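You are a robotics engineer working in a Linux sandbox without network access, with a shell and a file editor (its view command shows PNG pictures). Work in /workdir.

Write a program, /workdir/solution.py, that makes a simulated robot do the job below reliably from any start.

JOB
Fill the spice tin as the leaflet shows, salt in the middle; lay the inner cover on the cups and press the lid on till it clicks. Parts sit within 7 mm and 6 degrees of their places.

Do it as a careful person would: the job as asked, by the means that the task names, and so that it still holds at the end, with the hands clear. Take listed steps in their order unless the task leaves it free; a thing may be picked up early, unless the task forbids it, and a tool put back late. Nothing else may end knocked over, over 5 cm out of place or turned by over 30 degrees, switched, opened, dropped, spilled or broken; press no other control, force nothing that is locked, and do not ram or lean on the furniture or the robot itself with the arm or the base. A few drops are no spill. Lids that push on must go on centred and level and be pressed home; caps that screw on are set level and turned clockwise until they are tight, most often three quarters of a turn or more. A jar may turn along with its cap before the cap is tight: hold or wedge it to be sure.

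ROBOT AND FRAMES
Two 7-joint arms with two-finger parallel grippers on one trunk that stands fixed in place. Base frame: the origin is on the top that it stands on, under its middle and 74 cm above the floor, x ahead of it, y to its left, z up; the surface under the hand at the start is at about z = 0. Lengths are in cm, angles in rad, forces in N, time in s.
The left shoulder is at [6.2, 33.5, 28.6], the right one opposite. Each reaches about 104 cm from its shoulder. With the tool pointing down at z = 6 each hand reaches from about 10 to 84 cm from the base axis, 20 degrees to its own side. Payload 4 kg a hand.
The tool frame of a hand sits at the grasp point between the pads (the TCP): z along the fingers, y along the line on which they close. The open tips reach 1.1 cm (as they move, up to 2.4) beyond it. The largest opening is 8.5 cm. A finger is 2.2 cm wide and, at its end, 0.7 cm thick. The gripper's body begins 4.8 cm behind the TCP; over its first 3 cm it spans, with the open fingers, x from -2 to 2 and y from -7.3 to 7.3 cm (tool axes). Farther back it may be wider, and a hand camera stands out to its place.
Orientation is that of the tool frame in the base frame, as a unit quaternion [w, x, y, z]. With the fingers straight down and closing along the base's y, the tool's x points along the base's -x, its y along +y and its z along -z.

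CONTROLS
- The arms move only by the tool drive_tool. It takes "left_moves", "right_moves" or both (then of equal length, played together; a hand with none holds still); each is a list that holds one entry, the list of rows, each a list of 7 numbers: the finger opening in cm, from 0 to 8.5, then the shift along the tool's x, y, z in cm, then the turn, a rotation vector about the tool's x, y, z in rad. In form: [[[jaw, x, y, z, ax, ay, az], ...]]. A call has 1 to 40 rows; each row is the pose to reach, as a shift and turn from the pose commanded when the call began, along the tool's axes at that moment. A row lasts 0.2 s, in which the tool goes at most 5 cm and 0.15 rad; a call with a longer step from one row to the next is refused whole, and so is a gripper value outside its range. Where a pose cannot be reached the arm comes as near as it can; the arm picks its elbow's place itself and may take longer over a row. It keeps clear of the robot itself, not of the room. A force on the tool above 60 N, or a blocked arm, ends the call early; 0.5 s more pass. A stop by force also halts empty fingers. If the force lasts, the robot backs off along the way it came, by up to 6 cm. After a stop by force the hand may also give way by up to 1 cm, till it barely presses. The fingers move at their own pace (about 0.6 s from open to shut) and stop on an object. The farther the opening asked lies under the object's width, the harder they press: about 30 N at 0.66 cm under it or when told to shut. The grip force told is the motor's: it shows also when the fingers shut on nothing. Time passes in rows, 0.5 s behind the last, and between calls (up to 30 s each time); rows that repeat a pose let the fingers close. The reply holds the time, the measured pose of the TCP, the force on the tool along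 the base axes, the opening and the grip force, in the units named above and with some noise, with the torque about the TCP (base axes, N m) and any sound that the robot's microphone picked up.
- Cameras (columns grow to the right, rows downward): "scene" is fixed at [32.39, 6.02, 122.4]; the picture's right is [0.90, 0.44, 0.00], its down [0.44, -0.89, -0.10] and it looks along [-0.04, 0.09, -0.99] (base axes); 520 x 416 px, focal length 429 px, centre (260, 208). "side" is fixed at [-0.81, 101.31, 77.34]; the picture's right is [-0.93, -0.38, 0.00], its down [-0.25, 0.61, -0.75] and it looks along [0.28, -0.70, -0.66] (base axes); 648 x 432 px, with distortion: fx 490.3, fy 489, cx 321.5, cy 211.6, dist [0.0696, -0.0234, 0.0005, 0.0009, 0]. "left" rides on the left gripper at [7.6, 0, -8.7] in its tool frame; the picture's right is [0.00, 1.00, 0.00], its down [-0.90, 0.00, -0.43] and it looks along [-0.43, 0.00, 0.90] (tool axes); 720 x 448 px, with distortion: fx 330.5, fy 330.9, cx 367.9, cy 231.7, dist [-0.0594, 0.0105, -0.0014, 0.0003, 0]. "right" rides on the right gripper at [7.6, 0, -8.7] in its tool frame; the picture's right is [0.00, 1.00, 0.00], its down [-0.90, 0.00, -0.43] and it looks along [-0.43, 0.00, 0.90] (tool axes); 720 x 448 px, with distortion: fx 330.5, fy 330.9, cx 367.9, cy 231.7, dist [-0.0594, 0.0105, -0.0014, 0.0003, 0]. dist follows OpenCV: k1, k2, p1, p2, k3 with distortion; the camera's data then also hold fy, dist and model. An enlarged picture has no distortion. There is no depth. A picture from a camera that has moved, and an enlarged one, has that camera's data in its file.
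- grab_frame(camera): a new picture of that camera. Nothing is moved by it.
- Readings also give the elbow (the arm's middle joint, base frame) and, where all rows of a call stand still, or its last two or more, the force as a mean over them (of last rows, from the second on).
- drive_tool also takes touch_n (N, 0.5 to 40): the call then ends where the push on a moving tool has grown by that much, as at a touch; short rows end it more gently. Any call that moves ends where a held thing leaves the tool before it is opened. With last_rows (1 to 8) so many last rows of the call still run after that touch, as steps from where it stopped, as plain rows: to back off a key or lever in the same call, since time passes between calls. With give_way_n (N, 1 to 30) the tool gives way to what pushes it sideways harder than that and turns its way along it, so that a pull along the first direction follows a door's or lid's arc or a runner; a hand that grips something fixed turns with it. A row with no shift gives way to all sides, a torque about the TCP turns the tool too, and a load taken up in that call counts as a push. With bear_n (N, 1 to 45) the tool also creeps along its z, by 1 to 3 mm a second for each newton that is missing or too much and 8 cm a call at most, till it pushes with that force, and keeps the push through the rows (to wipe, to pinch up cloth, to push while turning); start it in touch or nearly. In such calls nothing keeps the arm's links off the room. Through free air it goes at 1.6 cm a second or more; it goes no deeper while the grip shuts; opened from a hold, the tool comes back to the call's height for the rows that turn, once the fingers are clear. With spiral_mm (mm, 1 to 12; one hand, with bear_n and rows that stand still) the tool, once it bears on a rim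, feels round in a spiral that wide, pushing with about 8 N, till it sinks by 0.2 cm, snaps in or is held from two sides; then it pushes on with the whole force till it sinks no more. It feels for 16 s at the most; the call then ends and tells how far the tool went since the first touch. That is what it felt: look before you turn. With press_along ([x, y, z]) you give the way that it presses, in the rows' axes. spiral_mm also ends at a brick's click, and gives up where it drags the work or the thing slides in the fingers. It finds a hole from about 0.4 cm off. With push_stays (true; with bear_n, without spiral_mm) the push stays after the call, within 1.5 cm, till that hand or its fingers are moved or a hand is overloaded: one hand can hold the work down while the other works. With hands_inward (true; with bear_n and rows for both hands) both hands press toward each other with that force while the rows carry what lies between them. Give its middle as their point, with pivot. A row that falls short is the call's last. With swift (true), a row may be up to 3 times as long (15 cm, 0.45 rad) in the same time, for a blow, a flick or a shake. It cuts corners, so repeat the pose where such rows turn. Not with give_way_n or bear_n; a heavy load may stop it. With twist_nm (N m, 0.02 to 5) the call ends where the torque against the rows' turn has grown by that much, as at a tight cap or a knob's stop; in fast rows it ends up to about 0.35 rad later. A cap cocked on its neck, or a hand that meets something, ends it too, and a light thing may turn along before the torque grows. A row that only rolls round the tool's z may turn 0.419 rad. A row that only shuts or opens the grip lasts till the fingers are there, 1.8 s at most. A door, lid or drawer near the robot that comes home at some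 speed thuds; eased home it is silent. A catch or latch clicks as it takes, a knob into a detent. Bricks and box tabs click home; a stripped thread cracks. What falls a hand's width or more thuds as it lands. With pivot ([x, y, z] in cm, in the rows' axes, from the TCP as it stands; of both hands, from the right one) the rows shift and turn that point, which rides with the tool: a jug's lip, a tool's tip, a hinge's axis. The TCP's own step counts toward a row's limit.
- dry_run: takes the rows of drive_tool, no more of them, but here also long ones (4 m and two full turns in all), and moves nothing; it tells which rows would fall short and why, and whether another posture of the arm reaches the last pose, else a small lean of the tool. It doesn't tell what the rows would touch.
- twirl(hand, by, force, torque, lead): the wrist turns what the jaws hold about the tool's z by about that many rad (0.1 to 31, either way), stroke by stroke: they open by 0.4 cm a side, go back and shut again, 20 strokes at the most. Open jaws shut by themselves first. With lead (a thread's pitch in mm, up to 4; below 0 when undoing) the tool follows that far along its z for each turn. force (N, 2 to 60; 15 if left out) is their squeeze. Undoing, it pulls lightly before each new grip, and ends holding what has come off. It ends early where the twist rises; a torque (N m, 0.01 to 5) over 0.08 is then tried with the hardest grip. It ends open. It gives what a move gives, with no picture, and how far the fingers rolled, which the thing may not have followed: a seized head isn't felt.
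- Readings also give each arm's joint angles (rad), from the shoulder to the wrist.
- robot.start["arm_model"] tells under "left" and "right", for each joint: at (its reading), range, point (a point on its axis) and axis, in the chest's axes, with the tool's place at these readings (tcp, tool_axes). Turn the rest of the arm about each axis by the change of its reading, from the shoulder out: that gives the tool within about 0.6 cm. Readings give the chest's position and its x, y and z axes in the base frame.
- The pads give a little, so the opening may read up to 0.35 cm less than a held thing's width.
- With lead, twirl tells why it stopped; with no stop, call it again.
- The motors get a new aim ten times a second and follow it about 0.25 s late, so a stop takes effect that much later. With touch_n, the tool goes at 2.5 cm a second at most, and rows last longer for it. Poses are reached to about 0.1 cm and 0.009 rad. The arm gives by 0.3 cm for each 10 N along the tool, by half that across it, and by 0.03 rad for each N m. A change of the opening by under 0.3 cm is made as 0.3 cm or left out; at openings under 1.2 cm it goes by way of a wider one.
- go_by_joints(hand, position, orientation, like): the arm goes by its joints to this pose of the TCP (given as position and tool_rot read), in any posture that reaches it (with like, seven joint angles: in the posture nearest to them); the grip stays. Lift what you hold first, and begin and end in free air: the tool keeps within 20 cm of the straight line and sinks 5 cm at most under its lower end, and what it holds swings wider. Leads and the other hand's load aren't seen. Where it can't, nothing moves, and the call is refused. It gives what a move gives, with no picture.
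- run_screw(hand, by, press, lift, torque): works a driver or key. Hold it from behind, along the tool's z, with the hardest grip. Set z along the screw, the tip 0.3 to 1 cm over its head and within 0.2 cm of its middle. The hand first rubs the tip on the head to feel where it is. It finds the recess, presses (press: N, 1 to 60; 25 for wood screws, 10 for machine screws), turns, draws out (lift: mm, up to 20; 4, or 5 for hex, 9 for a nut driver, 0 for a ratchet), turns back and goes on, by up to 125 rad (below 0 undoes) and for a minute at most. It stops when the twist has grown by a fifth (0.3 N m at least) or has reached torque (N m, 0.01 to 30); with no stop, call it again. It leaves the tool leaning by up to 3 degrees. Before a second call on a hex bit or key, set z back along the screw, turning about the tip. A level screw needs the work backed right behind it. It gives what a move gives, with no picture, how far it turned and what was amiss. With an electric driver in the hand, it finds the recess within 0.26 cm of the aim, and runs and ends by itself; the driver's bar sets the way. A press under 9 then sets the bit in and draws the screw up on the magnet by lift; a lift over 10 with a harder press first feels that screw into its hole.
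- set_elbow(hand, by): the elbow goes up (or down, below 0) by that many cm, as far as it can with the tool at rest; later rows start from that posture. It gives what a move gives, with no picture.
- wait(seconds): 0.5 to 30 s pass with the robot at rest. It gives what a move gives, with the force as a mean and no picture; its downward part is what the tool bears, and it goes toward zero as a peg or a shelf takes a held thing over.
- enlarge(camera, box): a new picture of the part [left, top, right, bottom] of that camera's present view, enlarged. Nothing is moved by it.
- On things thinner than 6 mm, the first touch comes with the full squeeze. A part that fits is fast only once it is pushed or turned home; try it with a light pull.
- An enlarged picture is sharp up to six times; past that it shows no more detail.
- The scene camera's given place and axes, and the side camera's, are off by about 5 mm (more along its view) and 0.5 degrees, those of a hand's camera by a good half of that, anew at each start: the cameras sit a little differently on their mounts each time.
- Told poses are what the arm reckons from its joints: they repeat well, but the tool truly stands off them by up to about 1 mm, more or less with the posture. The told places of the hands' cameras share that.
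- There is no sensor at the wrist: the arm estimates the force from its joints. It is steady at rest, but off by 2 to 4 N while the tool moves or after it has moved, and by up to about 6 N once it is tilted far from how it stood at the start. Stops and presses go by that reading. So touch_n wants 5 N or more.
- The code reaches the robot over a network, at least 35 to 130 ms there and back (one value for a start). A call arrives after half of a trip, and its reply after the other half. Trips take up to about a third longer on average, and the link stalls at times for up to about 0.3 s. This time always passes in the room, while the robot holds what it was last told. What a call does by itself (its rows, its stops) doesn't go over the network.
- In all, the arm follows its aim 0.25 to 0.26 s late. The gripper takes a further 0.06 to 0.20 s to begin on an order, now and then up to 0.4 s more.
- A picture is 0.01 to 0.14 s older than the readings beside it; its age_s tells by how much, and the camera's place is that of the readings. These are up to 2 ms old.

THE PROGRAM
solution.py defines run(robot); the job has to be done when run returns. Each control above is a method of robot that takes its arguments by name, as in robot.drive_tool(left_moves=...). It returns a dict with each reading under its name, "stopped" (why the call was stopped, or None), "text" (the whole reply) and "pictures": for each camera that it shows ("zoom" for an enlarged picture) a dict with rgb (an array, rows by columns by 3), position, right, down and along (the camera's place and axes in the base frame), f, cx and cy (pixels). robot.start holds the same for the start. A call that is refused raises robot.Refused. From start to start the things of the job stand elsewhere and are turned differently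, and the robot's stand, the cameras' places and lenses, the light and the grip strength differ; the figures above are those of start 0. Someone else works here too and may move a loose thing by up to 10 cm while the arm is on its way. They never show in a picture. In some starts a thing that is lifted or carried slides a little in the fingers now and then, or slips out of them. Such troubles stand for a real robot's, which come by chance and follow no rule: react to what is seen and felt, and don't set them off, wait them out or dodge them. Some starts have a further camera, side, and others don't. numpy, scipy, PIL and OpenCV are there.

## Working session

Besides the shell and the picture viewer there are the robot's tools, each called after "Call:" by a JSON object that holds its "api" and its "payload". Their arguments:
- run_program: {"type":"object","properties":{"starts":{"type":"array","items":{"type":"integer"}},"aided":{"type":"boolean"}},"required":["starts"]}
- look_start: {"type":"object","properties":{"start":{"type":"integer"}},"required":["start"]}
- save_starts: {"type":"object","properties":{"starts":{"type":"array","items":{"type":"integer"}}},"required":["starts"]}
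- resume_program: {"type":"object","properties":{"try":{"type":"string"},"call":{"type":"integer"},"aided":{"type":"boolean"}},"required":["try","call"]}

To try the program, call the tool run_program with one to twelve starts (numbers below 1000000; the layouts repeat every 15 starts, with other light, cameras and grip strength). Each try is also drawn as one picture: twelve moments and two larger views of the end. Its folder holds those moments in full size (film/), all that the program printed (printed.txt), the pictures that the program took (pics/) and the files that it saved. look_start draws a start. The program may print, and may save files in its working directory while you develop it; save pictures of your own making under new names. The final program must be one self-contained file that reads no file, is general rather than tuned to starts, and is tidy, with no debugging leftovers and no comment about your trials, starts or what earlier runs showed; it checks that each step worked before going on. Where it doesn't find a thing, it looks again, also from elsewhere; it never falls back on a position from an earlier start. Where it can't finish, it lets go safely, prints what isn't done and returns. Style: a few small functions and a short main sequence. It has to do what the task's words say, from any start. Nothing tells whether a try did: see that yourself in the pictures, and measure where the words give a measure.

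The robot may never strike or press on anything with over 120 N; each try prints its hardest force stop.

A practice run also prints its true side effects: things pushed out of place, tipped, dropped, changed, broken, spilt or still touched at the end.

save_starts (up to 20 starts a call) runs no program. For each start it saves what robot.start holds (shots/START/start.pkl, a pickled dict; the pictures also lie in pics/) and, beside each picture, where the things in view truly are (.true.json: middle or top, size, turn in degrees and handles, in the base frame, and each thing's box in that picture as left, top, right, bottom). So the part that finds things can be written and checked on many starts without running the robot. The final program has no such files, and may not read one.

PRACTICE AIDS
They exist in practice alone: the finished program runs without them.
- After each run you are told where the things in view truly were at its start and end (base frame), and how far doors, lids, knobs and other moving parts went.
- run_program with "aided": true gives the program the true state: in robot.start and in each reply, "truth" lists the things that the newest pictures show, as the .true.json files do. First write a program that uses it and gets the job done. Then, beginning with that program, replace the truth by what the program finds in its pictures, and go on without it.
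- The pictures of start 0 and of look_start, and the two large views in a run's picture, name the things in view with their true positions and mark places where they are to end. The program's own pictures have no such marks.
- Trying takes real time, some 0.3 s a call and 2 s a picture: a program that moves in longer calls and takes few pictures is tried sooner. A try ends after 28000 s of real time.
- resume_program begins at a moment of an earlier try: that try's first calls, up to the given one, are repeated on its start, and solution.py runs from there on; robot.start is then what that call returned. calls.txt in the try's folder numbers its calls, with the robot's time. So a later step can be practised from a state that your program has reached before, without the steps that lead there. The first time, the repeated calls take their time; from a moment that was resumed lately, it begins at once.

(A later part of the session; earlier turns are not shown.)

```bash
cd /workdir/runs; sed -n 250,275p 007_start0/printed.txt | cut -c1-250; echo; sed -n 286,305p 008_start1/printed.txt | cut -c1-250; for d in 008_start2 008_start3 008_start4 008_start11 009_start2 009_start3 009_start7 009_start8 009_start9 009_start11 010_start0; do echo == $d; tail -14 $d/printed.txt | cut -c1-220; done | head -150
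```

```text
   see entering lid [27.7, 20.7, 10.2] tilt 0 tin [27.7 20.7  0. ]
  333.2 right [27.68 20.74 10.74  1.3  -0.  ] w 2.75 gf 29.1 F [-1.1 -0.5  0.8] q [ 1.1  0.8 -0.1  1.3  0.1  1.1  0.1] ["stopped in row 11 (right hand): the force on the tool changed by as much as was asked; the commanded pose now lies on the row's l
   see touch lid [27.7, 20.7, 8.3] tilt 0 tin [27.7 20.7  0. ]
  335.1 right [27.68 20.76 10.72  1.3  -0.  ] w 2.75 gf 29.8 F [-1.3 -1.4  3.8] q [ 1.1  0.8 -0.1  1.3  0.1  1.1  0.1]  
   see press lid [27.7, 20.7, 8.2] tilt 0 tin [27.7 20.7  0. ]
  337.0 right [27.7  20.77 10.72  1.3  -0.  ] w 2.75 gf 29.6 F [-1.9 -2.5  6.9] q [ 1.1  0.8 -0.1  1.3  0.1  1.1  0.1]  
   see press lid [27.7, 20.8, 8.2] tilt 0 tin [27.7 20.7  0. ]
  338.8 right [27.69 20.78 10.71  1.3  -0.  ] w 2.75 gf 29.6 F [-1.4 -3.3 11.6] q [ 1.1  0.8 -0.1  1.3  0.1  1.   0.1]  
   see press lid [27.7, 20.8, 8.2] tilt 0 tin [27.7 20.7  0. ]
  340.6 right [27.71 20.81 10.71  1.31 -0.  ] w 2.75 gf 29.9 F [-2.5 -4.4 14.3] q [ 1.1  0.8 -0.1  1.3  0.1  1.   0.1]  
   see press lid [27.7, 20.8, 8.2] tilt 0 tin [27.7 20.7  0. ]
  342.5 right [27.69 20.76 10.59  1.31 -0.  ] w 2.75 gf 30.1 F [-2.6 -5.5 18. ] q [ 1.1  0.8 -0.1  1.3  0.1  1.   0.1] ['heard: snap'] 
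   see press lid [27.7, 20.7, 8.1] tilt 0 tin [27.7 20.7  0. ]
  344.3 right [27.69 20.77 10.59  1.31 -0.  ] w 2.75 gf 29.2 F [-3.2 -6.8 21.3] q [ 1.1  0.8 -0.1  1.3  0.1  1.   0.1]  
   see press lid [27.7, 20.8, 8.1] tilt 0 tin [27.7 20.8  0. ]
  346.6 right [27.69 20.77 10.59  1.31 -0.  ] w 5.05 gf 0.1 F [-1.3  0.   0.3] q [ 1.1  0.8 -0.1  1.3  0.1  1.   0.1]  
   see released lid [27.7, 20.8, 8.1] tilt 0 tin [27.7 20.8  0. ]
  348.2 right [27.67 20.77 13.16  1.31  0.  ] w 5.05 gf 0.0 F [ 0.  -0.8 -0.4] q [ 1.1  0.8 -0.1  1.2  0.1  1.1  0.1]  
   see left lid [27.7, 20.8, 8.1] tilt 0 tin [27.7 20.8  0. ]
  349.4 right [27.67 20.75 14.51  1.31  0.  ] w 5.05 gf 0.0 F [-0.8 -1.2  0.1] q [ 1.1  0.8 -0.1  1.2  0.1  1.1  0.1]  
  354.0 right [ 3.376e+01 -3.305e+01  2.403e+01 -1.000e-02 -0.000e+00] w 5.05 gf 0.1 F [-1.   0.4 -0.1] q [ 0.3  0.   0.3  2.1 -0.   1.   0. ]  

        load [ 0.15 -0.08  2.54] tilt 0
   see touch lid [31.1, 19.9, 8.2] tilt 0 tin [31.1 19.9  0. ]
  304.4 right [31.36 20.18 10.71  1.04  0.2 ] w 2.77 gf 28.8 F [ 1.4 -2.   4. ] q [ 1.1  1.  -0.1  0.9  0.1  1.4 -0.1] 
        load [ 0.13 -0.09  2.53] tilt 0
  306.4 right [31.38 20.24 10.7   1.04  0.2 ] w 2.77 gf 28.2 F [ 0.8 -3.1  8.6] q [ 1.1  1.  -0.1  0.9  0.1  1.4 -0.1] 
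        load [ 0.2  -0.04  2.51] tilt 0
  308.4 right [31.38 20.25 10.69  1.04  0.2 ] w 2.77 gf 28.8 F [ 0.3 -3.5 12.8] q [ 1.1  1.  -0.1  0.9  0.1  1.4 -0.1] 
        load [ 0.19 -0.03  2.5 ] tilt 0
  310.4 right [31.36 20.23 10.58  1.04  0.2 ] w 2.77 gf 28.6 F [-1.  -5.6 16.4] q [ 1.1  1.  -0.1  0.9  0.1  1.4 -0.1] ['heard: snap']
        load [ 0.08 -0.06  2.51] tilt 0
  312.2 right [31.36 20.23 10.58  1.04  0.2 ] w 5.05 gf 0.0 F [ 1.5 -1.4  0.2] q [ 1.1  1.  -0.1  0.9  0.1  1.4 -0.1] 
        load [ 0.08 -0.06  2.51] tilt 0
   see released lid [31.1, 19.9, 8.1] tilt 0 tin [31.1 19.9  0. ]
  313.9 right [31.33 20.16 13.43  1.04  0.2 ] w 5.05 gf 0.0 F [ 0.4 -0.6 -0.5] q [ 1.1  1.  -0.1  0.9  0.1  1.5 -0.1] 
   see left lid [31.1, 19.9, 8.1] tilt 0 tin [31.1 19.9  0. ]
  315.3 right [31.36 20.18 14.58  1.04  0.2 ] w 5.05 gf 0.2 F [-2.2 -1.6 -1. ] q [ 1.1  1.  -0.1  0.9  0.1  1.5 -0.1] 
  319.7 right [ 34.05 -33.04  24.05  -0.    -0.  ] w 5.05 gf 0.0 F [ 0.4 -0.1  1.4] q [ 0.3  0.   0.3  2.1 -0.   1.   0. ] 
== 008_start2
    8.1 right [ 35.73 -17.02  28.33   1.57  -0.  ] w 8.51 gf 0.1 F [ 2.1 -0.6  1.5] q [ 0.7  0.1  0.2  1.8 -0.   1.2  1.1] 
   11.9 right [ 34.05 -32.99  24.03   0.     0.01] w 8.51 gf 0.1 F [ 0.5 -1.2  2.1] q [ 0.5  0.   0.5  2.1 -0.   1.1  0. ] 
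grip coriander left [38.5  3.1  5.3  5.5  0. ]  1.4
   19.0 left [38.23  2.93 14.41 -0.79 -0.  ] w 7.52 gf 0.1 F [ 0.5  0.  -0.8] q [ 0.9  0.5  0.2  1.8 -0.1  0.9  0.1] 
   see over coriander [38.5, 3.1, 2.3] tilt 0 tin [30.9 19.6  0. ]
   20.9 left [38.57  3.22  8.84 -0.79  0.  ] w 7.52 gf 0.0 F [-0.3 -0.4  0.4] q [ 0.8  0.6  0.2  1.8 -0.1  0.7  0.2] 
   see near coriander [38.5, 3.1, 2.3] tilt 0 tin [30.9 19.6  0. ]
   22.9 left [38.48  3.05  5.28 -0.78  0.  ] w 7.52 gf 0.0 F [-0.1  0.1  1.1] q [ 0.8  0.7  0.1  1.9 -0.2  0.6  0.2] 
   24.5 left [38.5   3.05  5.28 -0.78 -0.  ] w 5.6 gf 20.7 F [ 0.1 -0.2  1.6] q [ 0.8  0.7  0.1  1.9 -0.2  0.6  0.2] 
   see gripped coriander [38.5, 3.1, 2.3] tilt 0 tin [30.9 19.6  0. ]
   26.3 left [38.48  3.06 12.64 -0.78 -0.  ] w 4.83 gf 0.1 F [ 0.5  1.2 -1.3] q [ 0.9  0.5  0.2  1.8 -0.1  0.8  0.1] ['stopped in row 6 (left hand): the held thing left the tool; the commanded pose is now the measured on
        load [-0.12 -2.46 10.35] tilt 0
   see lifted coriander [40.2, 4.9, 2.3] tilt 0 tin [30.9 19.6  0. ]
FAIL lost
== 008_start3
   22.4 left [35.27  4.49 14.6  -0.79 -0.  ] w 7.52 gf 0.0 F [-1.7 -0.8 -1.2] q [ 0.5  0.5 -0.4  1.9  0.2  0.8 -0.2] 
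   28.3 left [-0.47 60.23 24.11  1.8  -0.  ] w 7.52 gf 0.0 F [-0.8 -1.  -0.6] q [-1.  -0.   0.8  2.1  0.   1.   0. ] 
grip coriander right [33.4  -2.4   5.3   0.79  0.  ]  1.3
   31.9 right [33.52 -2.32 14.42  0.78  0.  ] w 7.52 gf 0.0 F [-0.3 -0.4 -0.6] q [ 1.   0.4  0.2  1.9 -0.1  0.8  0.1] 
   see over coriander [33.4, -2.4, 2.3] tilt 0 tin [31.1 19.9  0. ]
   33.7 right [33.45 -2.45  8.85  0.79 -0.  ] w 7.52 gf 0.0 F [0.1 0.2 1.1] q [ 1.   0.5  0.2  1.9 -0.2  0.7  0.1] 
   see near coriander [33.4, -2.4, 2.3] tilt 0 tin [31.1 19.9  0. ]
   35.5 right [33.37 -2.42  5.28  0.79  0.  ] w 7.52 gf 0.1 F [ 0.  -0.8  0. ] q [ 1.   0.6  0.2  2.  -0.2  0.6  0.1] 
   37.4 right [33.33 -2.43  5.34  0.79  0.01] w 5.64 gf 28.5 F [ 0.1 -0.9 -0.9] q [ 1.   0.6  0.2  2.  -0.2  0.6  0.1] 
   see gripped coriander [33.4, -2.4, 2.3] tilt 0 tin [31.1 19.9  0. ]
   39.3 right [33.41 -2.46 14.13  0.79 -0.  ] w 4.59 gf 0.1 F [-1.2  0.9 -0.7] q [ 1.   0.4  0.2  1.9 -0.1  0.8  0.1] ['stopped in row 8 (right hand): the held thing left the tool; the commanded pose is now the measured 
        load [ 0.05  2.15 11.83] tilt 0
   see lifted coriander [35.0, -3.9, 2.3] tilt 0 tin [31.1 19.9  0. ]
FAIL lost
== 008_start4
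   see left fennel [25.4, 18.6, 2.7] tilt 0 tin [31.3 19.5  0. ]
PLACED fennel [ 0.04 -0.06] 0.4 0
grip mustard left [34.7  44.3   5.3   0.26  0.  ] staged 11.0
  193.9 left [34.72 44.39 14.39  0.26  0.  ] w 7.49 gf 0.1 F [ 0.1  0.7 -0.1] q [-0.2  0.3  0.2  2.2 -0.1  0.7  0.2] 
   see over mustard [34.7, 44.3, 2.3] tilt 0 tin [31.3 19.5  0. ]
  195.9 left [34.63 44.26  8.8   0.26  0.  ] w 7.49 gf 0.0 F [ 0.6 -0.1  1.2] q [-0.3  0.4  0.1  2.3 -0.1  0.5  0.2] 
   see near mustard [34.7, 44.3, 2.3] tilt 0 tin [31.3 19.5  0. ]
  197.9 left [34.67 44.32  5.27  0.26  0.  ] w 7.49 gf 0.0 F [0.1 0.8 0.6] q [-0.3  0.5  0.1  2.3 -0.1  0.4  0.3] 
  199.5 left [34.68 44.33  5.31  0.26  0.  ] w 5.64 gf 32.3 F [-0.1  0.7  1. ] q [-0.3  0.5  0.1  2.3 -0.1  0.4  0.3] 
   see gripped mustard [34.7, 44.4, 2.3] tilt 0 tin [31.3 19.5  0. ]
  201.9 left [34.69 44.28 14.47  0.26  0.  ] w 5.64 gf 31.9 F [ 0.9  0.5 -2.2] q [-0.2  0.2  0.2  2.2 -0.1  0.7  0.2] 
        load [ 0.01 -0.02  3.07] tilt 0
   see lifted mustard [34.7, 44.3, 11.4] tilt 0 tin [31.3 19.5  0. ]
FAIL no spot
== 008_start11
  146.6 left [29.54 43.41 14.53  0.52  0.  ] w 7.51 gf 0.0 F [-1.3 -0.1  1. ] q [-0.2  0.1  0.2  2.3 -0.   0.7 -0. ] 
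   see over mustard [29.5, 43.5, 2.3] tilt 0 tin [34.9 20.8  0. ]
  148.4 left [29.44 43.58  8.77  0.52  0.  ] w 7.51 gf 0.0 F [-0.6  0.4  1.9] q [-0.3  0.3  0.2  2.4 -0.1  0.4  0.1] 
   see near mustard [29.5, 43.5, 2.3] tilt 0 tin [34.9 20.8  0. ]
  150.2 left [29.56 43.49  5.28  0.52  0.  ] w 7.51 gf 0.0 F [-0.2  0.   1. ] q [-0.3  0.4  0.1  2.4 -0.2  0.3  0.1] 
  151.8 left [29.57 43.48  5.29  0.52 -0.01] w 5.68 gf 22.6 F [-0.1  0.1  1. ] q [-0.3  0.4  0.1  2.5 -0.2  0.2  0.1] 
   see gripped mustard [29.6, 43.4, 2.3] tilt 0 tin [34.9 20.8  0. ]
  154.0 left [29.5  43.47 14.55  0.52  0.  ] w 5.68 gf 22.1 F [ 0.3  0.8 -1.3] q [-0.2  0.1  0.2  2.3 -0.1  0.7 -0. ] 
        load [-0.03  0.06  3.05] tilt 1
   see lifted mustard [29.5, 43.4, 9.8] tilt 1 tin [34.9 20.8  0. ]
  154.9 left [29.53 43.4  14.54  0.52  0.  ] w 4.59 gf 0.1 F [0.3 1.1 0.3] q [-0.2  0.1  0.2  2.3 -0.1  0.7 -0. ] ['stopped in row 1 (left hand): the held thing left the tool; the commanded pose is now the measured one']
        load [-3.35 -1.01 12.25] tilt 0
   see overtin mustard [26.1, 42.6, 2.3] tilt 0 tin [34.9 20.8  0. ]
FAIL lost
== 009_start2
   93.9 right [16.45 -0.71 14.55  1.31 -0.  ] w 5.68 gf 21.0 F [ 2.  -0.3 -0.2] q [ 1.1  0.3 -0.2  2.1  0.1  0.7 -0. ] 
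        load [-0.   -0.05  0.55] tilt 0
   95.4 right [16.48 -0.77 14.51  1.31 -0.  ] w 5.68 gf 20.3 F [ 2.2 -0.7  1.8] q [ 1.1  0.3 -0.2  2.1  0.1  0.7 -0. ] 
        load [-0.02  0.03  0.51] tilt 0
   see carried cumin [16.5, -0.7, 14.0] tilt 0 tin [30.9 19.6  0. ]
   97.8 right [16.43 -0.73  4.97  1.31  0.  ] w 5.68 gf 20.7 F [ 2.2 -0.1 -0.2] q [ 1.2  0.5 -0.1  2.2  0.1  0.4 -0.1] 
        load [ 0.02 -0.04  0.57] tilt 0
  100.6 right [16.41 -0.72  2.79  1.31  0.  ] w 5.68 gf 20.9 F [ 1.2 -0.4  2.6] q [ 1.2  0.6 -0.1  2.2  0.2  0.3 -0.1] ["stopped in row 11 (right hand): the force on the tool changed by as much as was asked; the commande
        load [ 0.02 -0.02  0.49] tilt 0
  102.3 right [16.41 -0.72  2.79  1.31  0.  ] w 7.55 gf 0.0 F [ 1.1 -0.3  2.1] q [ 1.2  0.6 -0.1  2.2  0.2  0.3 -0.1] 
        load [ 0.02 -0.02  0.49] tilt 0
   see released cumin [16.4, -0.7, 2.3] tilt 0 tin [30.9 19.6  0. ]
  104.8 right [16.46 -0.73 14.55  1.31 -0.  ] w 7.55 gf 0.1 F [ 2.  -1.   0.9] q [ 1.1  0.3 -0.2  2.1  0.1  0.7 -0. ] 
   see left cumin [16.4, -0.7, 2.3] tilt 0 tin [30.9 19.6  0. ]
== 009_start3
   82.5 left [13.14  6.96 14.43 -0.52 -0.  ] w 5.68 gf 28.2 F [ 1.4 -0.5 -0.6] q [ 0.9  0.2 -0.4  2.3  0.1  0.7 -0.9] 
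        load [0.08 0.02 0.63] tilt 0
   83.9 left [13.15  7.   14.46 -0.52 -0.  ] w 5.68 gf 28.6 F [-0.2 -1.3 -2.3] q [ 0.9  0.2 -0.4  2.3  0.1  0.7 -0.9] 
        load [0.09 0.06 0.66] tilt 0
   see carried cumin [13.2, 6.9, 13.8] tilt 0 tin [31.1 19.9  0. ]
   86.1 left [13.16  7.03  4.97 -0.52  0.  ] w 5.68 gf 28.9 F [-0.4 -0.3  0.8] q [ 1.1  0.5 -0.2  2.4  0.4  0.3 -1.1] 
        load [0.05 0.   0.67] tilt 0
   88.8 left [13.14  7.    2.89 -0.52  0.  ] w 5.68 gf 28.9 F [-1.1 -0.9  0.9] q [ 1.2  0.5 -0.1  2.4  0.4  0.2 -1.2] ["stopped in row 11 (left hand): the force on the tool changed by as much as was asked; the commanded 
        load [0.1  0.06 0.59] tilt 0
   90.3 left [13.15  7.    2.89 -0.52  0.  ] w 7.49 gf 0.1 F [-1.1 -1.2  0.7] q [ 1.2  0.5 -0.1  2.4  0.4  0.2 -1.2] 
        load [0.09 0.07 0.59] tilt 0
   see released cumin [13.2, 6.9, 2.3] tilt 0 tin [31.1 19.9  0. ]
   92.7 left [13.14  6.95 14.54 -0.52  0.  ] w 7.49 gf 0.1 F [-1.9 -0.3 -1.3] q [ 0.9  0.2 -0.4  2.3  0.1  0.7 -0.9] 
   see left cumin [13.2, 6.9, 2.3] tilt 0 tin [31.1 19.9  0. ]
== 009_start7
   82.7 left [16.22  0.77 14.56 -1.31  0.  ] w 5.62 gf 24.0 F [ 0.3 -0.4  0.4] q [ 1.3  0.3  0.1  2.1 -0.   0.7  0.1] 
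        load [-0.03  0.01  0.56] tilt 1
   84.1 left [16.21  0.86 14.57 -1.31  0.  ] w 5.62 gf 23.7 F [-0.3 -0.3  0.3] q [ 1.3  0.3  0.1  2.1 -0.   0.7  0.1] 
        load [0.06 0.02 0.57] tilt 0
   see carried cumin [16.2, 0.8, 14.0] tilt 1 tin [33.4 20.   0. ]
   86.4 left [16.27  0.82  4.88 -1.31  0.  ] w 5.62 gf 23.8 F [-0.8 -0.4  0.4] q [ 1.3  0.5  0.1  2.2 -0.1  0.4  0.1] 
        load [ 0.03 -0.02  0.58] tilt 1
   89.2 left [16.31  0.81  2.8  -1.31  0.  ] w 5.62 gf 23.7 F [ 0.6 -0.4  2.4] q [ 1.3  0.6  0.1  2.2 -0.1  0.3  0.2] ["stopped in row 11 (left hand): the force on the tool changed by as much as was asked; the commanded 
        load [0.01 0.01 0.5 ] tilt 0
   90.6 left [16.31  0.81  2.8  -1.31  0.  ] w 7.56 gf 0.1 F [ 0.8 -0.5  1.8] q [ 1.3  0.6  0.1  2.2 -0.1  0.3  0.2] 
        load [0.01 0.01 0.5 ] tilt 0
   see released cumin [16.3, 0.8, 2.3] tilt 0 tin [33.4 20.   0. ]
   93.1 left [16.32  0.84 14.58 -1.31  0.  ] w 7.56 gf 0.0 F [0.2 0.5 1.4] q [ 1.3  0.3  0.1  2.1 -0.   0.7  0.1] 
   see left cumin [16.3, 0.8, 2.3] tilt 0 tin [33.4 20.   0. ]
== 009_start8
   87.6 right [17.13 -2.32 14.55  1.31  0.  ] w 5.67 gf 39.4 F [-1.4  1.2  0.7] q [ 1.1  0.3 -0.1  2.1  0.   0.7  0.1] 
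        load [-0.08 -0.01  0.55] tilt 1
   89.0 right [17.13 -2.28 14.55  1.31  0.  ] w 5.67 gf 39.2 F [-0.1  1.   1.3] q [ 1.1  0.3 -0.1  2.1  0.   0.7  0. ] 
        load [-0.03 -0.02  0.55] tilt 1
   see carried cumin [17.1, -2.3, 13.9] tilt 1 tin [31.2 19.4  0. ]
   91.3 right [17.16 -2.32  4.88  1.31  0.  ] w 5.67 gf 39.1 F [ 0.5 -0.3  0.9] q [ 1.2  0.5 -0.1  2.2  0.1  0.4 -0. ] 
        load [-0.09 -0.04  0.58] tilt 1
   94.3 right [17.13 -2.37  2.85  1.31  0.  ] w 5.67 gf 39.5 F [-0.4 -0.3  1.3] q [ 1.2  0.6 -0.1  2.2  0.1  0.3  0. ] ["stopped in row 12 (right hand): the force on the tool changed by as much as was asked; the commande
        load [-0.04 -0.02  0.55] tilt 1
   95.7 right [17.13 -2.37  2.85  1.31  0.  ] w 7.47 gf 0.3 F [-0.4  0.2  0.6] q [ 1.2  0.6 -0.1  2.2  0.1  0.3  0. ] 
        load [-0.04 -0.02  0.55] tilt 0
   see released cumin [17.1, -2.4, 2.3] tilt 0 tin [31.2 19.4  0. ]
   98.2 right [17.12 -2.28 14.53  1.31  0.  ] w 7.47 gf 0.0 F [-0.1 -0.1  0.8] q [ 1.1  0.3 -0.1  2.1  0.1  0.7  0. ] 
   see left cumin [17.1, -2.4, 2.3] tilt 0 tin [31.2 19.4  0. ]
== 009_start9
   80.9 right [18.56 -4.05 14.46  1.04 -0.  ] w 5.61 gf 40.5 F [ 1.2  1.7 -0.6] q [ 1.1  0.3 -0.1  2.2  0.   0.7 -0.1] 
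        load [0.06 0.01 0.56] tilt 0
   82.3 right [18.56 -4.05 14.52  1.04 -0.  ] w 5.61 gf 40.5 F [1.1 1.  0.2] q [ 1.1  0.3 -0.1  2.2  0.   0.7 -0.1] 
        load [0.06 0.01 0.52] tilt 0
   see carried cumin [18.6, -4.0, 14.0] tilt 0 tin [31.6 19.6  0. ]
   84.6 right [18.54 -4.1   4.89  1.04 -0.  ] w 5.61 gf 40.6 F [-0.5  1.3 -0.2] q [ 1.1  0.5 -0.   2.3  0.   0.4 -0.1] 
        load [0.03 0.05 0.59] tilt 0
   87.5 right [18.56 -4.04  2.82  1.04 -0.  ] w 5.61 gf 40.2 F [ 0.5 -0.2  0.7] q [ 1.2  0.6 -0.   2.3  0.   0.3 -0.1] ["stopped in row 12 (right hand): the force on the tool changed by as much as was asked; the commande
        load [0.05 0.01 0.52] tilt 0
   89.1 right [18.56 -4.04  2.82  1.04 -0.  ] w 7.48 gf 0.1 F [ 0.4 -0.2  0.2] q [ 1.2  0.6 -0.   2.3  0.   0.3 -0.1] 
        load [0.05 0.01 0.52] tilt 0
   see released cumin [18.6, -4.0, 2.3] tilt 0 tin [31.6 19.6  0. ]
   91.6 right [18.52 -4.02 14.49  1.04 -0.  ] w 7.48 gf 0.0 F [-0.3  1.6  1. ] q [ 1.1  0.3 -0.   2.2  0.   0.7 -0.1] 
   see left cumin [18.6, -4.0, 2.3] tilt 0 tin [31.6 19.6  0. ]
== 009_start11
   83.5 right [17.95 -2.18 14.44  1.32  0.  ] w 5.68 gf 22.7 F [-1.  -0.6  0.4] q [ 1.2  0.3 -0.   2.1  0.   0.7  0.1] 
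        load [0.09 0.03 0.64] tilt 1
   84.9 right [17.97 -2.16 14.46  1.32  0.  ] w 5.68 gf 22.7 F [-1.2  2.  -0.1] q [ 1.2  0.3 -0.   2.1  0.   0.7  0.1] 
        load [0.07 0.01 0.66] tilt 1
   see carried cumin [18.0, -2.1, 13.8] tilt 1 tin [34.9 20.8  0. ]
   87.1 right [17.98 -2.15  4.97  1.32  0.  ] w 5.68 gf 22.6 F [-0.2  1.6  1.3] q [ 1.2  0.5 -0.   2.2  0.   0.4  0.1] 
        load [0.05 0.01 0.67] tilt 0
   89.8 right [17.96 -2.21  2.9   1.32  0.  ] w 5.68 gf 22.7 F [-1.5  0.6  2.3] q [ 1.2  0.6 -0.   2.2  0.   0.3  0.1] ["stopped in row 11 (right hand): the force on the tool changed by as much as was asked; the commande
        load [0.02 0.04 0.6 ] tilt 0
   91.2 right [17.96 -2.2   2.89  1.32  0.  ] w 7.48 gf 0.1 F [-1.5  1.1  1.9] q [ 1.2  0.6 -0.   2.2  0.   0.3  0.1] 
        load [0.11 0.01 0.59] tilt 0
   see released cumin [18.0, -2.1, 2.3] tilt 0 tin [34.9 20.8  0. ]
   93.6 right [17.96 -2.15 14.56  1.32  0.  ] w 7.48 gf 0.0 F [-0.9 -1.1 -0.8] q [ 1.1  0.3 -0.1  2.1  0.   0.7  0.1] 
   see left cumin [18.0, -2.1, 2.3] tilt 0 tin [34.9 20.8  0. ]
```

```bash
cd /workdir; cat > solution.py <<'EOF'
import numpy as np
def run(robot):
    def show(r, tag):
        t = [x for x in robot.grab_frame(camera="right").get("truth", []) if "lid" in x["name"]]
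        extra = [l[:150] for l in r["text"].split("\n") if not l.startswith(("clock", "left", "right", "chest"))]
        print(tag, r["right_position"], r["right_wrist_force"], [(x["centre"], x["tilt"], x["foot_top_z"]) for x in t], extra)
    print(robot.start["text"][:600])
    r = robot.drive_tool(right_moves=[[[0,0,0,0.1*k,0,0,0] for k in range(1,12)]], touch_n=8); show(r, "touch")
    for i in range(12):
        r = robot.drive_tool(right_moves=[[[0,0,0,0.12,0,0,0]]*3]); show(r, "step")
        if r["right_wrist_force"][2] > 45: break
    r = robot.drive_tool(right_moves=[[[0,0,0,-2,0,0,0]]*3]); show(r, "up")
EOF
```

```text
(no output)
```

Call:
{"api": "resume_program", "payload": {"try": "012_start0", "call": 382, "aided": true}}

```text
start 0: the program ran to its end; ended at 651 s after 28 calls; force stops 0; side effects: none; picture: runs/013_start0/film.png
truly, at the start (base frame, cm): spice tin middle [27.7, 20.7, 3.7], turned -94.0 degrees; salt cup middle [18.2, 43.4, 2.3], turned -93.0 degrees; turmeric cup middle [22.4, 4.3, 2.3], turned -98.0 degrees; chilli cup middle [32.8, 36.4, 2.3], turned -85.0 degrees; coriander cup middle [36.1, 3.3, 2.3], turned -89.0 degrees; mustard seed cup middle [41.1, 41.5, 2.3], turned -110.0 degrees; fennel cup middle [23.8, 35.3, 2.3], turned -83.0 degrees; cumin cup middle [17.5, -4.3, 2.3], turned -95.0 degrees; inner cover middle [33.6, 62.0, 1.0], turned -77.0 degrees; window lid middle [34.3, -23.3, 1.9], turned -109.0 degrees; leaflet middle [60.8, 31.1, 13.3], turned -93.0 degrees
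truly, at the end (base frame, cm): spice tin middle [27.7, 20.6, 3.7], turned -94.0 degrees; salt cup middle [27.8, 20.6, 2.7], turned -155.0 degrees; turmeric cup middle [30.7, 15.5, 2.7], turned -84.0 degrees; chilli cup middle [33.7, 20.6, 2.7], turned -125.0 degrees; coriander cup middle [30.7, 25.8, 2.7], turned 26.0 degrees; mustard seed cup middle [24.8, 25.8, 2.7], turned -95.0 degrees; fennel cup middle [21.8, 20.9, 2.7], turned 168.0 degrees; cumin cup middle [24.6, 15.5, 2.7], turned -95.0 degrees; inner cover middle [27.9, 20.7, 5.9], turned -153.0 degrees; window lid middle [27.7, 20.6, 8.3], turned -43.0 degrees; leaflet middle [60.8, 31.1, 13.3], turned -93.0 degrees
clock: 631.9
left_position: [11.92, 68.44, 19.88]
left_tool_rot: [0.001, 0.763, 0.646, 0.0]
left_wrist_force: [-0.4, -1.4, -1.4]
left_wrist_torque: [0.11, -0.2, 0.1]
left_grip_width: 8.53
left_finger_force: 0.0
left_joint angles: [-0.571, 0.394, 1.121, 1.972, -0.415, 1.033, 0.478]
left_elbow: [19.5, 42.8, 67.21]
right_position: [27.61, 20.67, 13.03]
right_tool_rot: [0.001, 0.793, 0.609, -0.001]
right_wrist_force: [-2.4, -1.3, -0.3]
right_wrist_torque: [0.04, -0.33, 0.15]
right_grip_width: 0.0
right_finger_force: 22.9
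right_joint angles: [1.223, 0.789, 0.072, 1.253, -0.056, 1.103, 0.162]
right_
touch [27.63, 20.69, 12.56] [-1.0, -0.9, 1.2] [([27.7, 20.5, 8.2], 0, [6.3, 10.2])] ["stopped in row 10 (right hand): the force on the tool changed by as much as was asked; the commanded pose now lies on the row's line, as far along as "]
step [27.64, 20.7, 12.56] [-1.1, -1.2, 3.3] [([27.7, 20.5, 8.2], 0, [6.3, 10.2])] []
step [27.64, 20.7, 12.55] [-1.3, -1.8, 4.9] [([27.7, 20.5, 8.2], 0, [6.3, 10.2])] []
step [27.64, 20.7, 12.55] [-1.4, -2.3, 6.5] [([27.7, 20.6, 8.2], 0, [6.3, 10.2])] []
step [27.64, 20.71, 12.55] [-1.9, -3.4, 9.5] [([27.7, 20.6, 8.2], 0, [6.3, 10.2])] []
step [27.64, 20.71, 12.55] [-2.1, -4.0, 11.0] [([27.7, 20.6, 8.2], 0, [6.3, 10.2])] []
step [27.64, 20.72, 12.55] [-2.3, -4.5, 12.5] [([27.7, 20.6, 8.2], 0, [6.3, 10.2])] []
step [27.65, 20.72, 12.55] [-2.5, -4.9, 14.5] [([27.7, 20.6, 8.2], 0, [6.3, 10.2])] []
step [27.65, 20.73, 12.55] [-2.6, -5.6, 15.9] [([27.7, 20.6, 8.2], 0, [6.3, 10.2])] []
step [27.66, 20.74, 12.55] [-3.1, -6.7, 19.1] [([27.7, 20.6, 8.2], 0, [6.3, 10.2])] []
step [27.66, 20.74, 12.55] [-3.5, -5.4, 20.1] [([27.7, 20.6, 8.2], 0, [6.3, 10.1])] []
step [27.65, 20.75, 12.55] [-3.6, -6.0, 21.7] [([27.7, 20.6, 8.2], 0, [6.3, 10.1])] []
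step [27.65, 20.76, 12.55] [-2.6, -5.3, 22.9] [([27.7, 20.6, 8.2], 0, [6.3, 10.1])] []
up [27.66, 20.67, 13.08] [-1.6, 0.3, -1.1] [([27.7, 20.6, 8.3], 0, [6.3, 10.2])] []
```

```bash
cd /workdir; cat > solution.py <<'EOF'
import numpy as np
def run(robot):
    def show(r, tag):
        t = [x for x in robot.grab_frame(camera="right").get("truth", []) if "lid" in x["name"] or "tin" in x["name"]]
        extra = [l[:60] for l in r["text"].split("\n") if not l.startswith(("clock", "left", "right", "chest"))]
        print(tag, r["right_position"], r["right_wrist_force"], r["right_grip_width"], [(x["centre"], x["foot_top_z"]) for x in t], extra)
    r = robot.drive_tool(right_moves=[[[0,0,0,0.1*k,0,0,0] for k in range(1,12)]], touch_n=8); show(r, "touch")
    for i in range(7):
        r = robot.drive_tool(right_moves=[[[0,0,0,0.45,0,0,0]]*3]); show(r, "step")
        if r["right_wrist_force"][2] > 44: break
    r = robot.drive_tool(right_moves=[[[0,0,0,-3.8,0,0,0]]*3]); show(r, "up")
    z = r["right_position"][2]
    r = robot.drive_tool(right_moves=[[[4.6,0,0,0,0,0,0]]*3+[[4.6,0,0,(z-10.75)*k/4,0,0,0] for k in range(1,5)]]); show(r, "down")
    r = robot.drive_tool(right_moves=[[[1.5,0,0,0,0,0,0]]*4]); show(r, "grip")
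    for i in range(3):
        r = robot.drive_tool(right_moves=[[[1.5,0,0,-0.3,0,0,0]]*3]); show(r, "pull")
EOF
```

```text
(no output)
```

Call:
{"api": "resume_program", "payload": {"try": "012_start0", "call": 382, "aided": true}}

```text
start 0: the program ran to its end; ended at 652 s after 28 calls; force stops 0; side effects: dabba lid is still touched; picture: runs/014_start0/film.png
truly, at the start (base frame, cm): spice tin middle [27.7, 20.7, 3.7], turned -94.0 degrees; salt cup middle [18.2, 43.4, 2.3], turned -93.0 degrees; turmeric cup middle [22.4, 4.3, 2.3], turned -98.0 degrees; chilli cup middle [32.8, 36.4, 2.3], turned -85.0 degrees; coriander cup middle [36.1, 3.3, 2.3], turned -89.0 degrees; mustard seed cup middle [41.1, 41.5, 2.3], turned -110.0 degrees; fennel cup middle [23.8, 35.3, 2.3], turned -83.0 degrees; cumin cup middle [17.5, -4.3, 2.3], turned -95.0 degrees; inner cover middle [33.6, 62.0, 1.0], turned -77.0 degrees; window lid middle [34.3, -23.3, 1.9], turned -109.0 degrees; leaflet middle [60.8, 31.1, 13.3], turned -93.0 degrees
truly, at the end (base frame, cm): spice tin middle [27.7, 20.7, 4.6], turned -94.0 degrees; inner cover middle [27.8, 20.7, 6.8], turned -153.0 degrees; window lid middle [27.6, 20.7, 9.2], turned -43.0 degrees; leaflet middle [60.8, 31.1, 13.3], turned -93.0 degrees
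touch [27.63, 20.69, 12.56] [-0.9, -0.8, 0.8] 0.0 [([27.7, 20.6, 3.7], [0.0, 7.4]), ([27.7, 20.5, 8.2], [6.3, 10.2])] ['stopped in row 10 (right hand): the force on the tool change']
step [27.65, 20.71, 12.55] [-1.8, -2.7, 6.5] 0.0 [([27.7, 20.6, 3.7], [0.0, 7.4]), ([27.7, 20.6, 8.2], [6.3, 10.2])] []
step [27.65, 20.71, 12.55] [-2.9, -5.4, 14.1] 0.0 [([27.7, 20.6, 3.7], [0.0, 7.4]), ([27.7, 20.6, 8.2], [6.3, 10.2])] []
step [27.65, 20.72, 12.55] [-3.8, -7.6, 20.5] 0.0 [([27.7, 20.6, 3.7], [0.0, 7.4]), ([27.7, 20.6, 8.2], [6.3, 10.2])] []
step [27.66, 20.74, 12.54] [-4.9, -10.4, 28.2] 0.0 [([27.7, 20.6, 3.7], [0.0, 7.4]), ([27.7, 20.6, 8.2], [6.3, 10.2])] []
step [27.67, 20.76, 12.54] [-6.1, -10.9, 33.9] 0.0 [([27.7, 20.6, 3.7], [0.0, 7.4]), ([27.7, 20.6, 8.2], [6.3, 10.2])] []
step [27.68, 20.78, 12.54] [-6.0, -12.5, 41.4] 0.0 [([27.7, 20.7, 3.7], [0.0, 7.4]), ([27.7, 20.6, 8.2], [6.3, 10.2])] []
step [27.69, 20.81, 12.53] [-6.9, -14.6, 47.5] 0.0 [([27.8, 20.7, 3.7], [0.0, 7.4]), ([27.7, 20.7, 8.2], [6.3, 10.2])] []
up [27.65, 20.66, 13.2] [-3.2, -1.3, -2.3] 0.0 [([27.8, 20.7, 3.7], [0.0, 7.4]), ([27.7, 20.7, 8.3], [6.3, 10.2])] []
down [27.65, 20.64, 10.71] [-1.0, -0.8, 0.7] 4.64 [([27.8, 20.7, 3.7], [0.0, 7.4]), ([27.7, 20.7, 8.3], [6.3, 10.2])] []
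grip [27.68, 20.65, 10.76] [-0.5, -0.7, 2.0] 2.75 [([27.7, 20.7, 3.7], [0.0, 7.4]), ([27.7, 20.7, 8.2], [6.3, 10.2])] []
pull [27.65, 20.62, 10.76] [-1.6, 0.1, -6.4] 2.75 [([27.7, 20.6, 3.7], [0.0, 7.4]), ([27.7, 20.6, 8.3], [6.4, 10.2])] []
pull [27.6, 20.7, 11.05] [-0.7, 0.1, -10.0] 2.75 [([27.7, 20.7, 4.0], [0.3, 7.7]), ([27.6, 20.7, 8.5], [6.6, 10.5])] []
pull [27.62, 20.71, 11.67] [-0.9, 0.2, -11.1] 2.75 [([27.7, 20.7, 4.6], [0.9, 8.3]), ([27.6, 20.7, 9.2], [7.2, 11.1])] []
```

```bash
cd /workdir/runs; sed -n 331,388p 012_start0/log.txt | cut -c1-230; cat 010_start0/printed.txt | cut -c1-200 | head -70
```

```text
 445.5 #266 inspect left [27.7  20.69 16.95 -0.52  0.  ] w 8.53 F [ 0.8 -0.1 -2.1] q [ 0.6  0.1  0.2  2.3 -0.   0.8  0. ] 
 445.5 #267 pic 66 left inspect
 445.5    FIT inspect tin [27.78 20.68] dr -0.02 q 0.91 moved 0.07 err [0.08 0.08]
 445.5    FIT inspect cover [28.76 21.1 ] dr -0.22 q 0.33 moved 1.06 err [ -4.84 -40.9 ]
 450.2 #269 pick_up left [34.64 61.69 14.41  0.78  0.  ] w 3.67 F [ 0.4 -1.2 -1.6] q [-0.3  0.5  0.7  1.9 -0.4  0.9  0.4] 
 450.2 #270 pic 67 left pick_up
 450.2    FIT pick_up cover [33.51 62.02] dr 0.03 q 0.82 moved 0.11 err [-0.09  0.02]
 454.6 #271 pick_up left [33.51 61.99  6.28  0.79 -0.  ] w 3.67 F [ 0.7 -0.5 -0.9] q [-0.4  0.6  0.6  2.  -0.6  0.7  0.6] 
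 454.6 #272 pic 68 left pick_up
 454.6    FIT pick_up cover [33.51 61.97] dr 0.08 q 0.77 moved 0.17 err [-0.09 -0.03]
 457.1 #273 pick_up left [33.5  61.96  2.82  0.79  0.  ] w 3.67 F [-0.6  1.5  1. ] q [-0.4  0.7  0.5  2.  -0.6  0.6  0.6] 
 458.7 #274 pick_up left [33.49 61.97  2.82  0.79  0.  ] w 1.84 F [ 0.5 -0.1  0.2] q [-0.5  0.7  0.5  2.  -0.6  0.6  0.6] 
 458.7 #275 pic 69 left pick_up
 458.7    FIT pick_up cover [33.52 61.94] dr 0.10 q 0.68 moved 0.04 err [-0.08 -0.06]
 461.1 #276 pick_up left [33.61 61.95 14.6   0.79 -0.  ] w 1.84 F [-1.3 -0.2 -3. ] q [-0.3  0.5  0.7  1.9 -0.4  0.9  0.4] 
 465.3 #278 set_into_tin left [27.83 20.57 14.44 -0.52  0.  ] w 1.84 F [ 0.2  0.7 -1.3] q [ 0.7  0.1  0.2  2.3 -0.   0.7  0.1] 
 465.3 #279 pic 70 left set_into_tin
 465.3    FIT set_into_tin cover [27.85 20.64] dr 0.10 q 0.68 moved 0.10 err [-0.05  0.14]
 467.9 #280 set_into_tin left [27.83 20.68 11.06 -0.52  0.  ] w 1.84 F [-0.1  0.5  0.8] q [ 0.7  0.2  0.2  2.4 -0.1  0.5  0.1] 
 469.9 #281 set_into_tin left [27.73 20.66 10.71 -0.53 -0.  ] w 1.84 F [ 0.7  0.5 -1.2] q [ 0.7  0.2  0.2  2.4 -0.1  0.5  0.2] 
 472.6 #282 set_into_tin left [27.68 20.59  9.01 -0.53 -0.  ] w 1.84 F [ 0.1  0.4 -2.4] q [ 0.7  0.3  0.2  2.4 -0.1  0.4  0.2] ['stopped in row 11 (left hand): the force on the tool changed by as much as was asked; the commanded p
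 472.6 TROUBLE set_into_tin the cover caught on its way in
 474.5 #283 set_down<free_hands left [27.74 20.58 14.52 -0.53 -0.  ] w 1.84 F [-0.5 -0.8 -4.1] q [ 0.7  0.1  0.2  2.3 -0.   0.7  0.1] 
 477.9 #285 set_down<free_hands left [30.88 46.04 14.45  0.53 -0.  ] w 1.84 F [ 0.6  1.6 -0.9] q [ 0.1  0.2  0.7  2.3 -0.2  0.7  0.2] 
 480.0 #286 set_down<free_hands left [31.04 45.89  5.25  0.53 -0.  ] w 1.84 F [-1.   1.6 -0.9] q [-0.2  0.5  0.4  2.4 -0.6  0.4  0.5] 
 483.4 #287 set_down<free_hands left [31.02 46.06  2.84  0.52 -0.  ] w 1.84 F [-0.2  0.4  0.6] q [-0.3  0.6  0.3  2.4 -0.7  0.3  0.6] ['stopped in row 14 (left hand): the force on the tool changed by as much as was asked; the comm
 484.8 #288 let_go<set_down<free_hands left [31.02 46.06  2.83  0.52  0.01] w 2.43 F [-0.3  0.3 -0.1] q [-0.3  0.6  0.3  2.4 -0.6  0.3  0.6] 
 487.2 #289 let_go<set_down<free_hands left [31.   46.01 14.51  0.53  0.01] w 2.43 F [-0.5 -1.  -2.9] q [ 0.1  0.2  0.7  2.3 -0.2  0.7  0.2] 
 490.6 #291 inspect left [27.67 20.66 16.96 -0.53  0.  ] w 8.53 F [-0.1  2.  -0.9] q [ 0.7  0.1  0.2  2.3 -0.   0.8  0. ] 
 490.6 #292 pic 71 left inspect
 490.6    FIT inspect tin [27.77 20.7 ] dr 0.01 q 0.95 moved 0.19 err [-0.03  0.1 ]
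 490.6    FIT inspect cover [28.75 21.11] dr -0.18 q 0.34 moved 1.06 err [ -2.35 -24.89]
 494.5 #294 pick_up left [30.99 46.01 14.35  0.53  0.  ] w 3.65 F [-0.8 -3.1 -0.9] q [ 0.1  0.2  0.7  2.3 -0.2  0.7  0.3] 
 494.5 #295 pic 72 left pick_up
 494.5    FIT pick_up cover [30.97 46.07] dr 0.03 q 0.84 moved 0.08 err [-0.13  0.07]
 498.8 #296 pick_up left [30.98 46.1   6.28  0.52 -0.  ] w 3.65 F [ 0.1 -0.2  0.4] q [-0.1  0.5  0.5  2.4 -0.5  0.4  0.5] 
 498.8 #297 pic 73 left pick_up
 498.8    FIT pick_up cover [30.94 46.02] dr 0.07 q 0.78 moved 0.01 err [-0.16  0.02]
 501.4 #298 pick_up left [30.88 45.96  2.77  0.52 -0.  ] w 3.65 F [-0.3  0.4 -0.3] q [-0.3  0.6  0.3  2.4 -0.7  0.2  0.6] 
 503.0 #299 pick_up left [30.88 45.96  2.77  0.52 -0.  ] w 1.84 F [ 0.1  0.2 -0.1] q [-0.3  0.6  0.3  2.4 -0.7  0.2  0.6] 
 503.0 #300 pic 74 left pick_up
 503.0    FIT pick_up cover [30.93 46.01] dr 0.09 q 0.69 moved 0.01 err [-0.17  0.01]
 505.5 #301 pick_up left [30.89 46.08 14.57  0.52 -0.  ] w 1.84 F [ 1.   0.2 -2.5] q [ 0.1  0.2  0.7  2.3 -0.2  0.7  0.3] 
 509.0 #303 set_into_tin left [27.83 20.65 14.41 -0.52  0.  ] w 1.84 F [ 1.   1.2 -2.6] q [ 0.7  0.1  0.2  2.3 -0.1  0.7  0.1] 
 509.0 #304 pic 75 left set_into_tin
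 509.0    FIT set_into_tin cover [27.85 20.66] dr 0.11 q 0.68 moved 0.05 err [-0.15  0.16]
 511.5 #305 set_into_tin left [27.76 20.69 10.98 -0.53  0.  ] w 1.84 F [ 0.2 -0.7 -0.5] q [ 0.7  0.2  0.3  2.4 -0.1  0.5  0.2] 
 513.4 #306 set_into_tin left [27.76 20.7  10.66 -0.53  0.  ] w 1.84 F [-0.4  0.  -0.9] q [ 0.7  0.2  0.3  2.4 -0.1  0.5  0.2] 
 517.4 #307 set_into_tin left [27.75 20.71  7.67 -0.53 -0.  ] w 1.84 F [0.4 1.1 1.3] q [ 0.7  0.3  0.2  2.5 -0.2  0.4  0.2] ['stopped in row 17 (left hand): the force on the tool changed by as much as was asked; the commanded pose
 518.7 #308 let_go<set_into_tin left [27.75 20.71  7.66 -0.52 -0.  ] w 2.4 F [-0.4  1.1  0.4] q [ 0.7  0.3  0.2  2.5 -0.2  0.3  0.2] 
 520.7 #309 let_go<set_into_tin left [27.77 20.72 14.54 -0.52 -0.  ] w 2.43 F [-0.3 -0.4 -1.5] q [ 0.7  0.1  0.3  2.4 -0.1  0.7  0.1] 
 522.3 #311 inspect left [27.78 20.71 16.97 -0.53  0.  ] w 8.53 F [ 0.1 -0.1 -2.1] q [ 0.8  0.1  0.3  2.3 -0.   0.8  0.1] 
 522.3 #312 pic 76 left inspect
 522.3    FIT inspect tin [27.78 20.69] dr 0.01 q 0.83 moved 0.08 err [-0.02  0.09]
 522.3    FIT inspect cover [27.83 20.68] dr 0.02 q 0.77 moved 0.05 err [-0.07  0.08]
 522.3 PLACED cover seen [ 0.05 -0.  ] true [0.1 0. ]
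 527.8 #314 park<inspect left [11.86 68.41 19.9   1.41  0.  ] w 8.53 F [ 0.3 -0.9 -1.2] q [-0.6  0.4  1.1  2.  -0.4  1.   0.5] 
 532.7 #316 inspect right [27.71 20.67 16.91  1.31  0.01] w 8.53 F [-0.4 -1.1 -0.8] q [ 1.2  0.8  0.1  1.2 -0.1  1.2  0.2] 
0 off [0.  0.1] z 10.75 lid-tin [0. 0.] tilt 0 tin moved [0. 0. 0.] [-1.4 -2.6  0.1] [ 0.28 -0.23  0.03] False
0.15 off [0.1 0.1] z 10.72 lid-tin [0.  0.1] tilt 0 tin moved [0. 0. 0.] [-2.  -3.5 -0.1] [ 0.34 -0.09  0.06] False
0.25 off [0.1 0.2] z 10.92 lid-tin [0.1 0. ] tilt 0 tin moved [0.  0.1 0. ] [-1.2 -3.3 -1.6] [0.09 0.07 0.01] False
0.35 off [0.1 0.3] z 11.16 lid-tin [0.  0.2] tilt 4 tin moved [0. 0. 0.] [-1.8 -0.2 -0.9] [-0.15 -0.13  0.11] False
0.5 off [0.2 0.5] z 11.36 lid-tin [0.2 0.5] tilt 5 tin moved [0. 0. 0.] [-0.4 -2.9  1.4] [ 0.25 -0.04  0.04] False
0.15 off [-0.1  0.1] z 10.73 lid-tin [-0.1  0. ] tilt 0 tin moved [0. 0. 0.] [-1.3 -1.7  0.6] [-0.12 -0.28  0.05] False
0.25 off [-0.2  0. ] z 10.72 lid-tin [0.  0.1] tilt 0 tin moved [-0.1  0.   0. ] [-1.4 -3.1  0.9] [ 0.32 -0.16 -0.08] False
0.35 off [-0.3  0.1] z 10.88 lid-tin [-0.1  0. ] tilt 2 tin moved [0. 0. 0.] [ 1.3  0.3 -1.5] [ 0.03 -0.07 -0.01] False
0.5 off [-0.5  0.2] z 11.44 lid-tin [-0.5  0.2] tilt 3 tin moved [0. 0. 0.] [-0.8 -0.9 -1.1] [ 0.04 -0.02  0.06] False
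```

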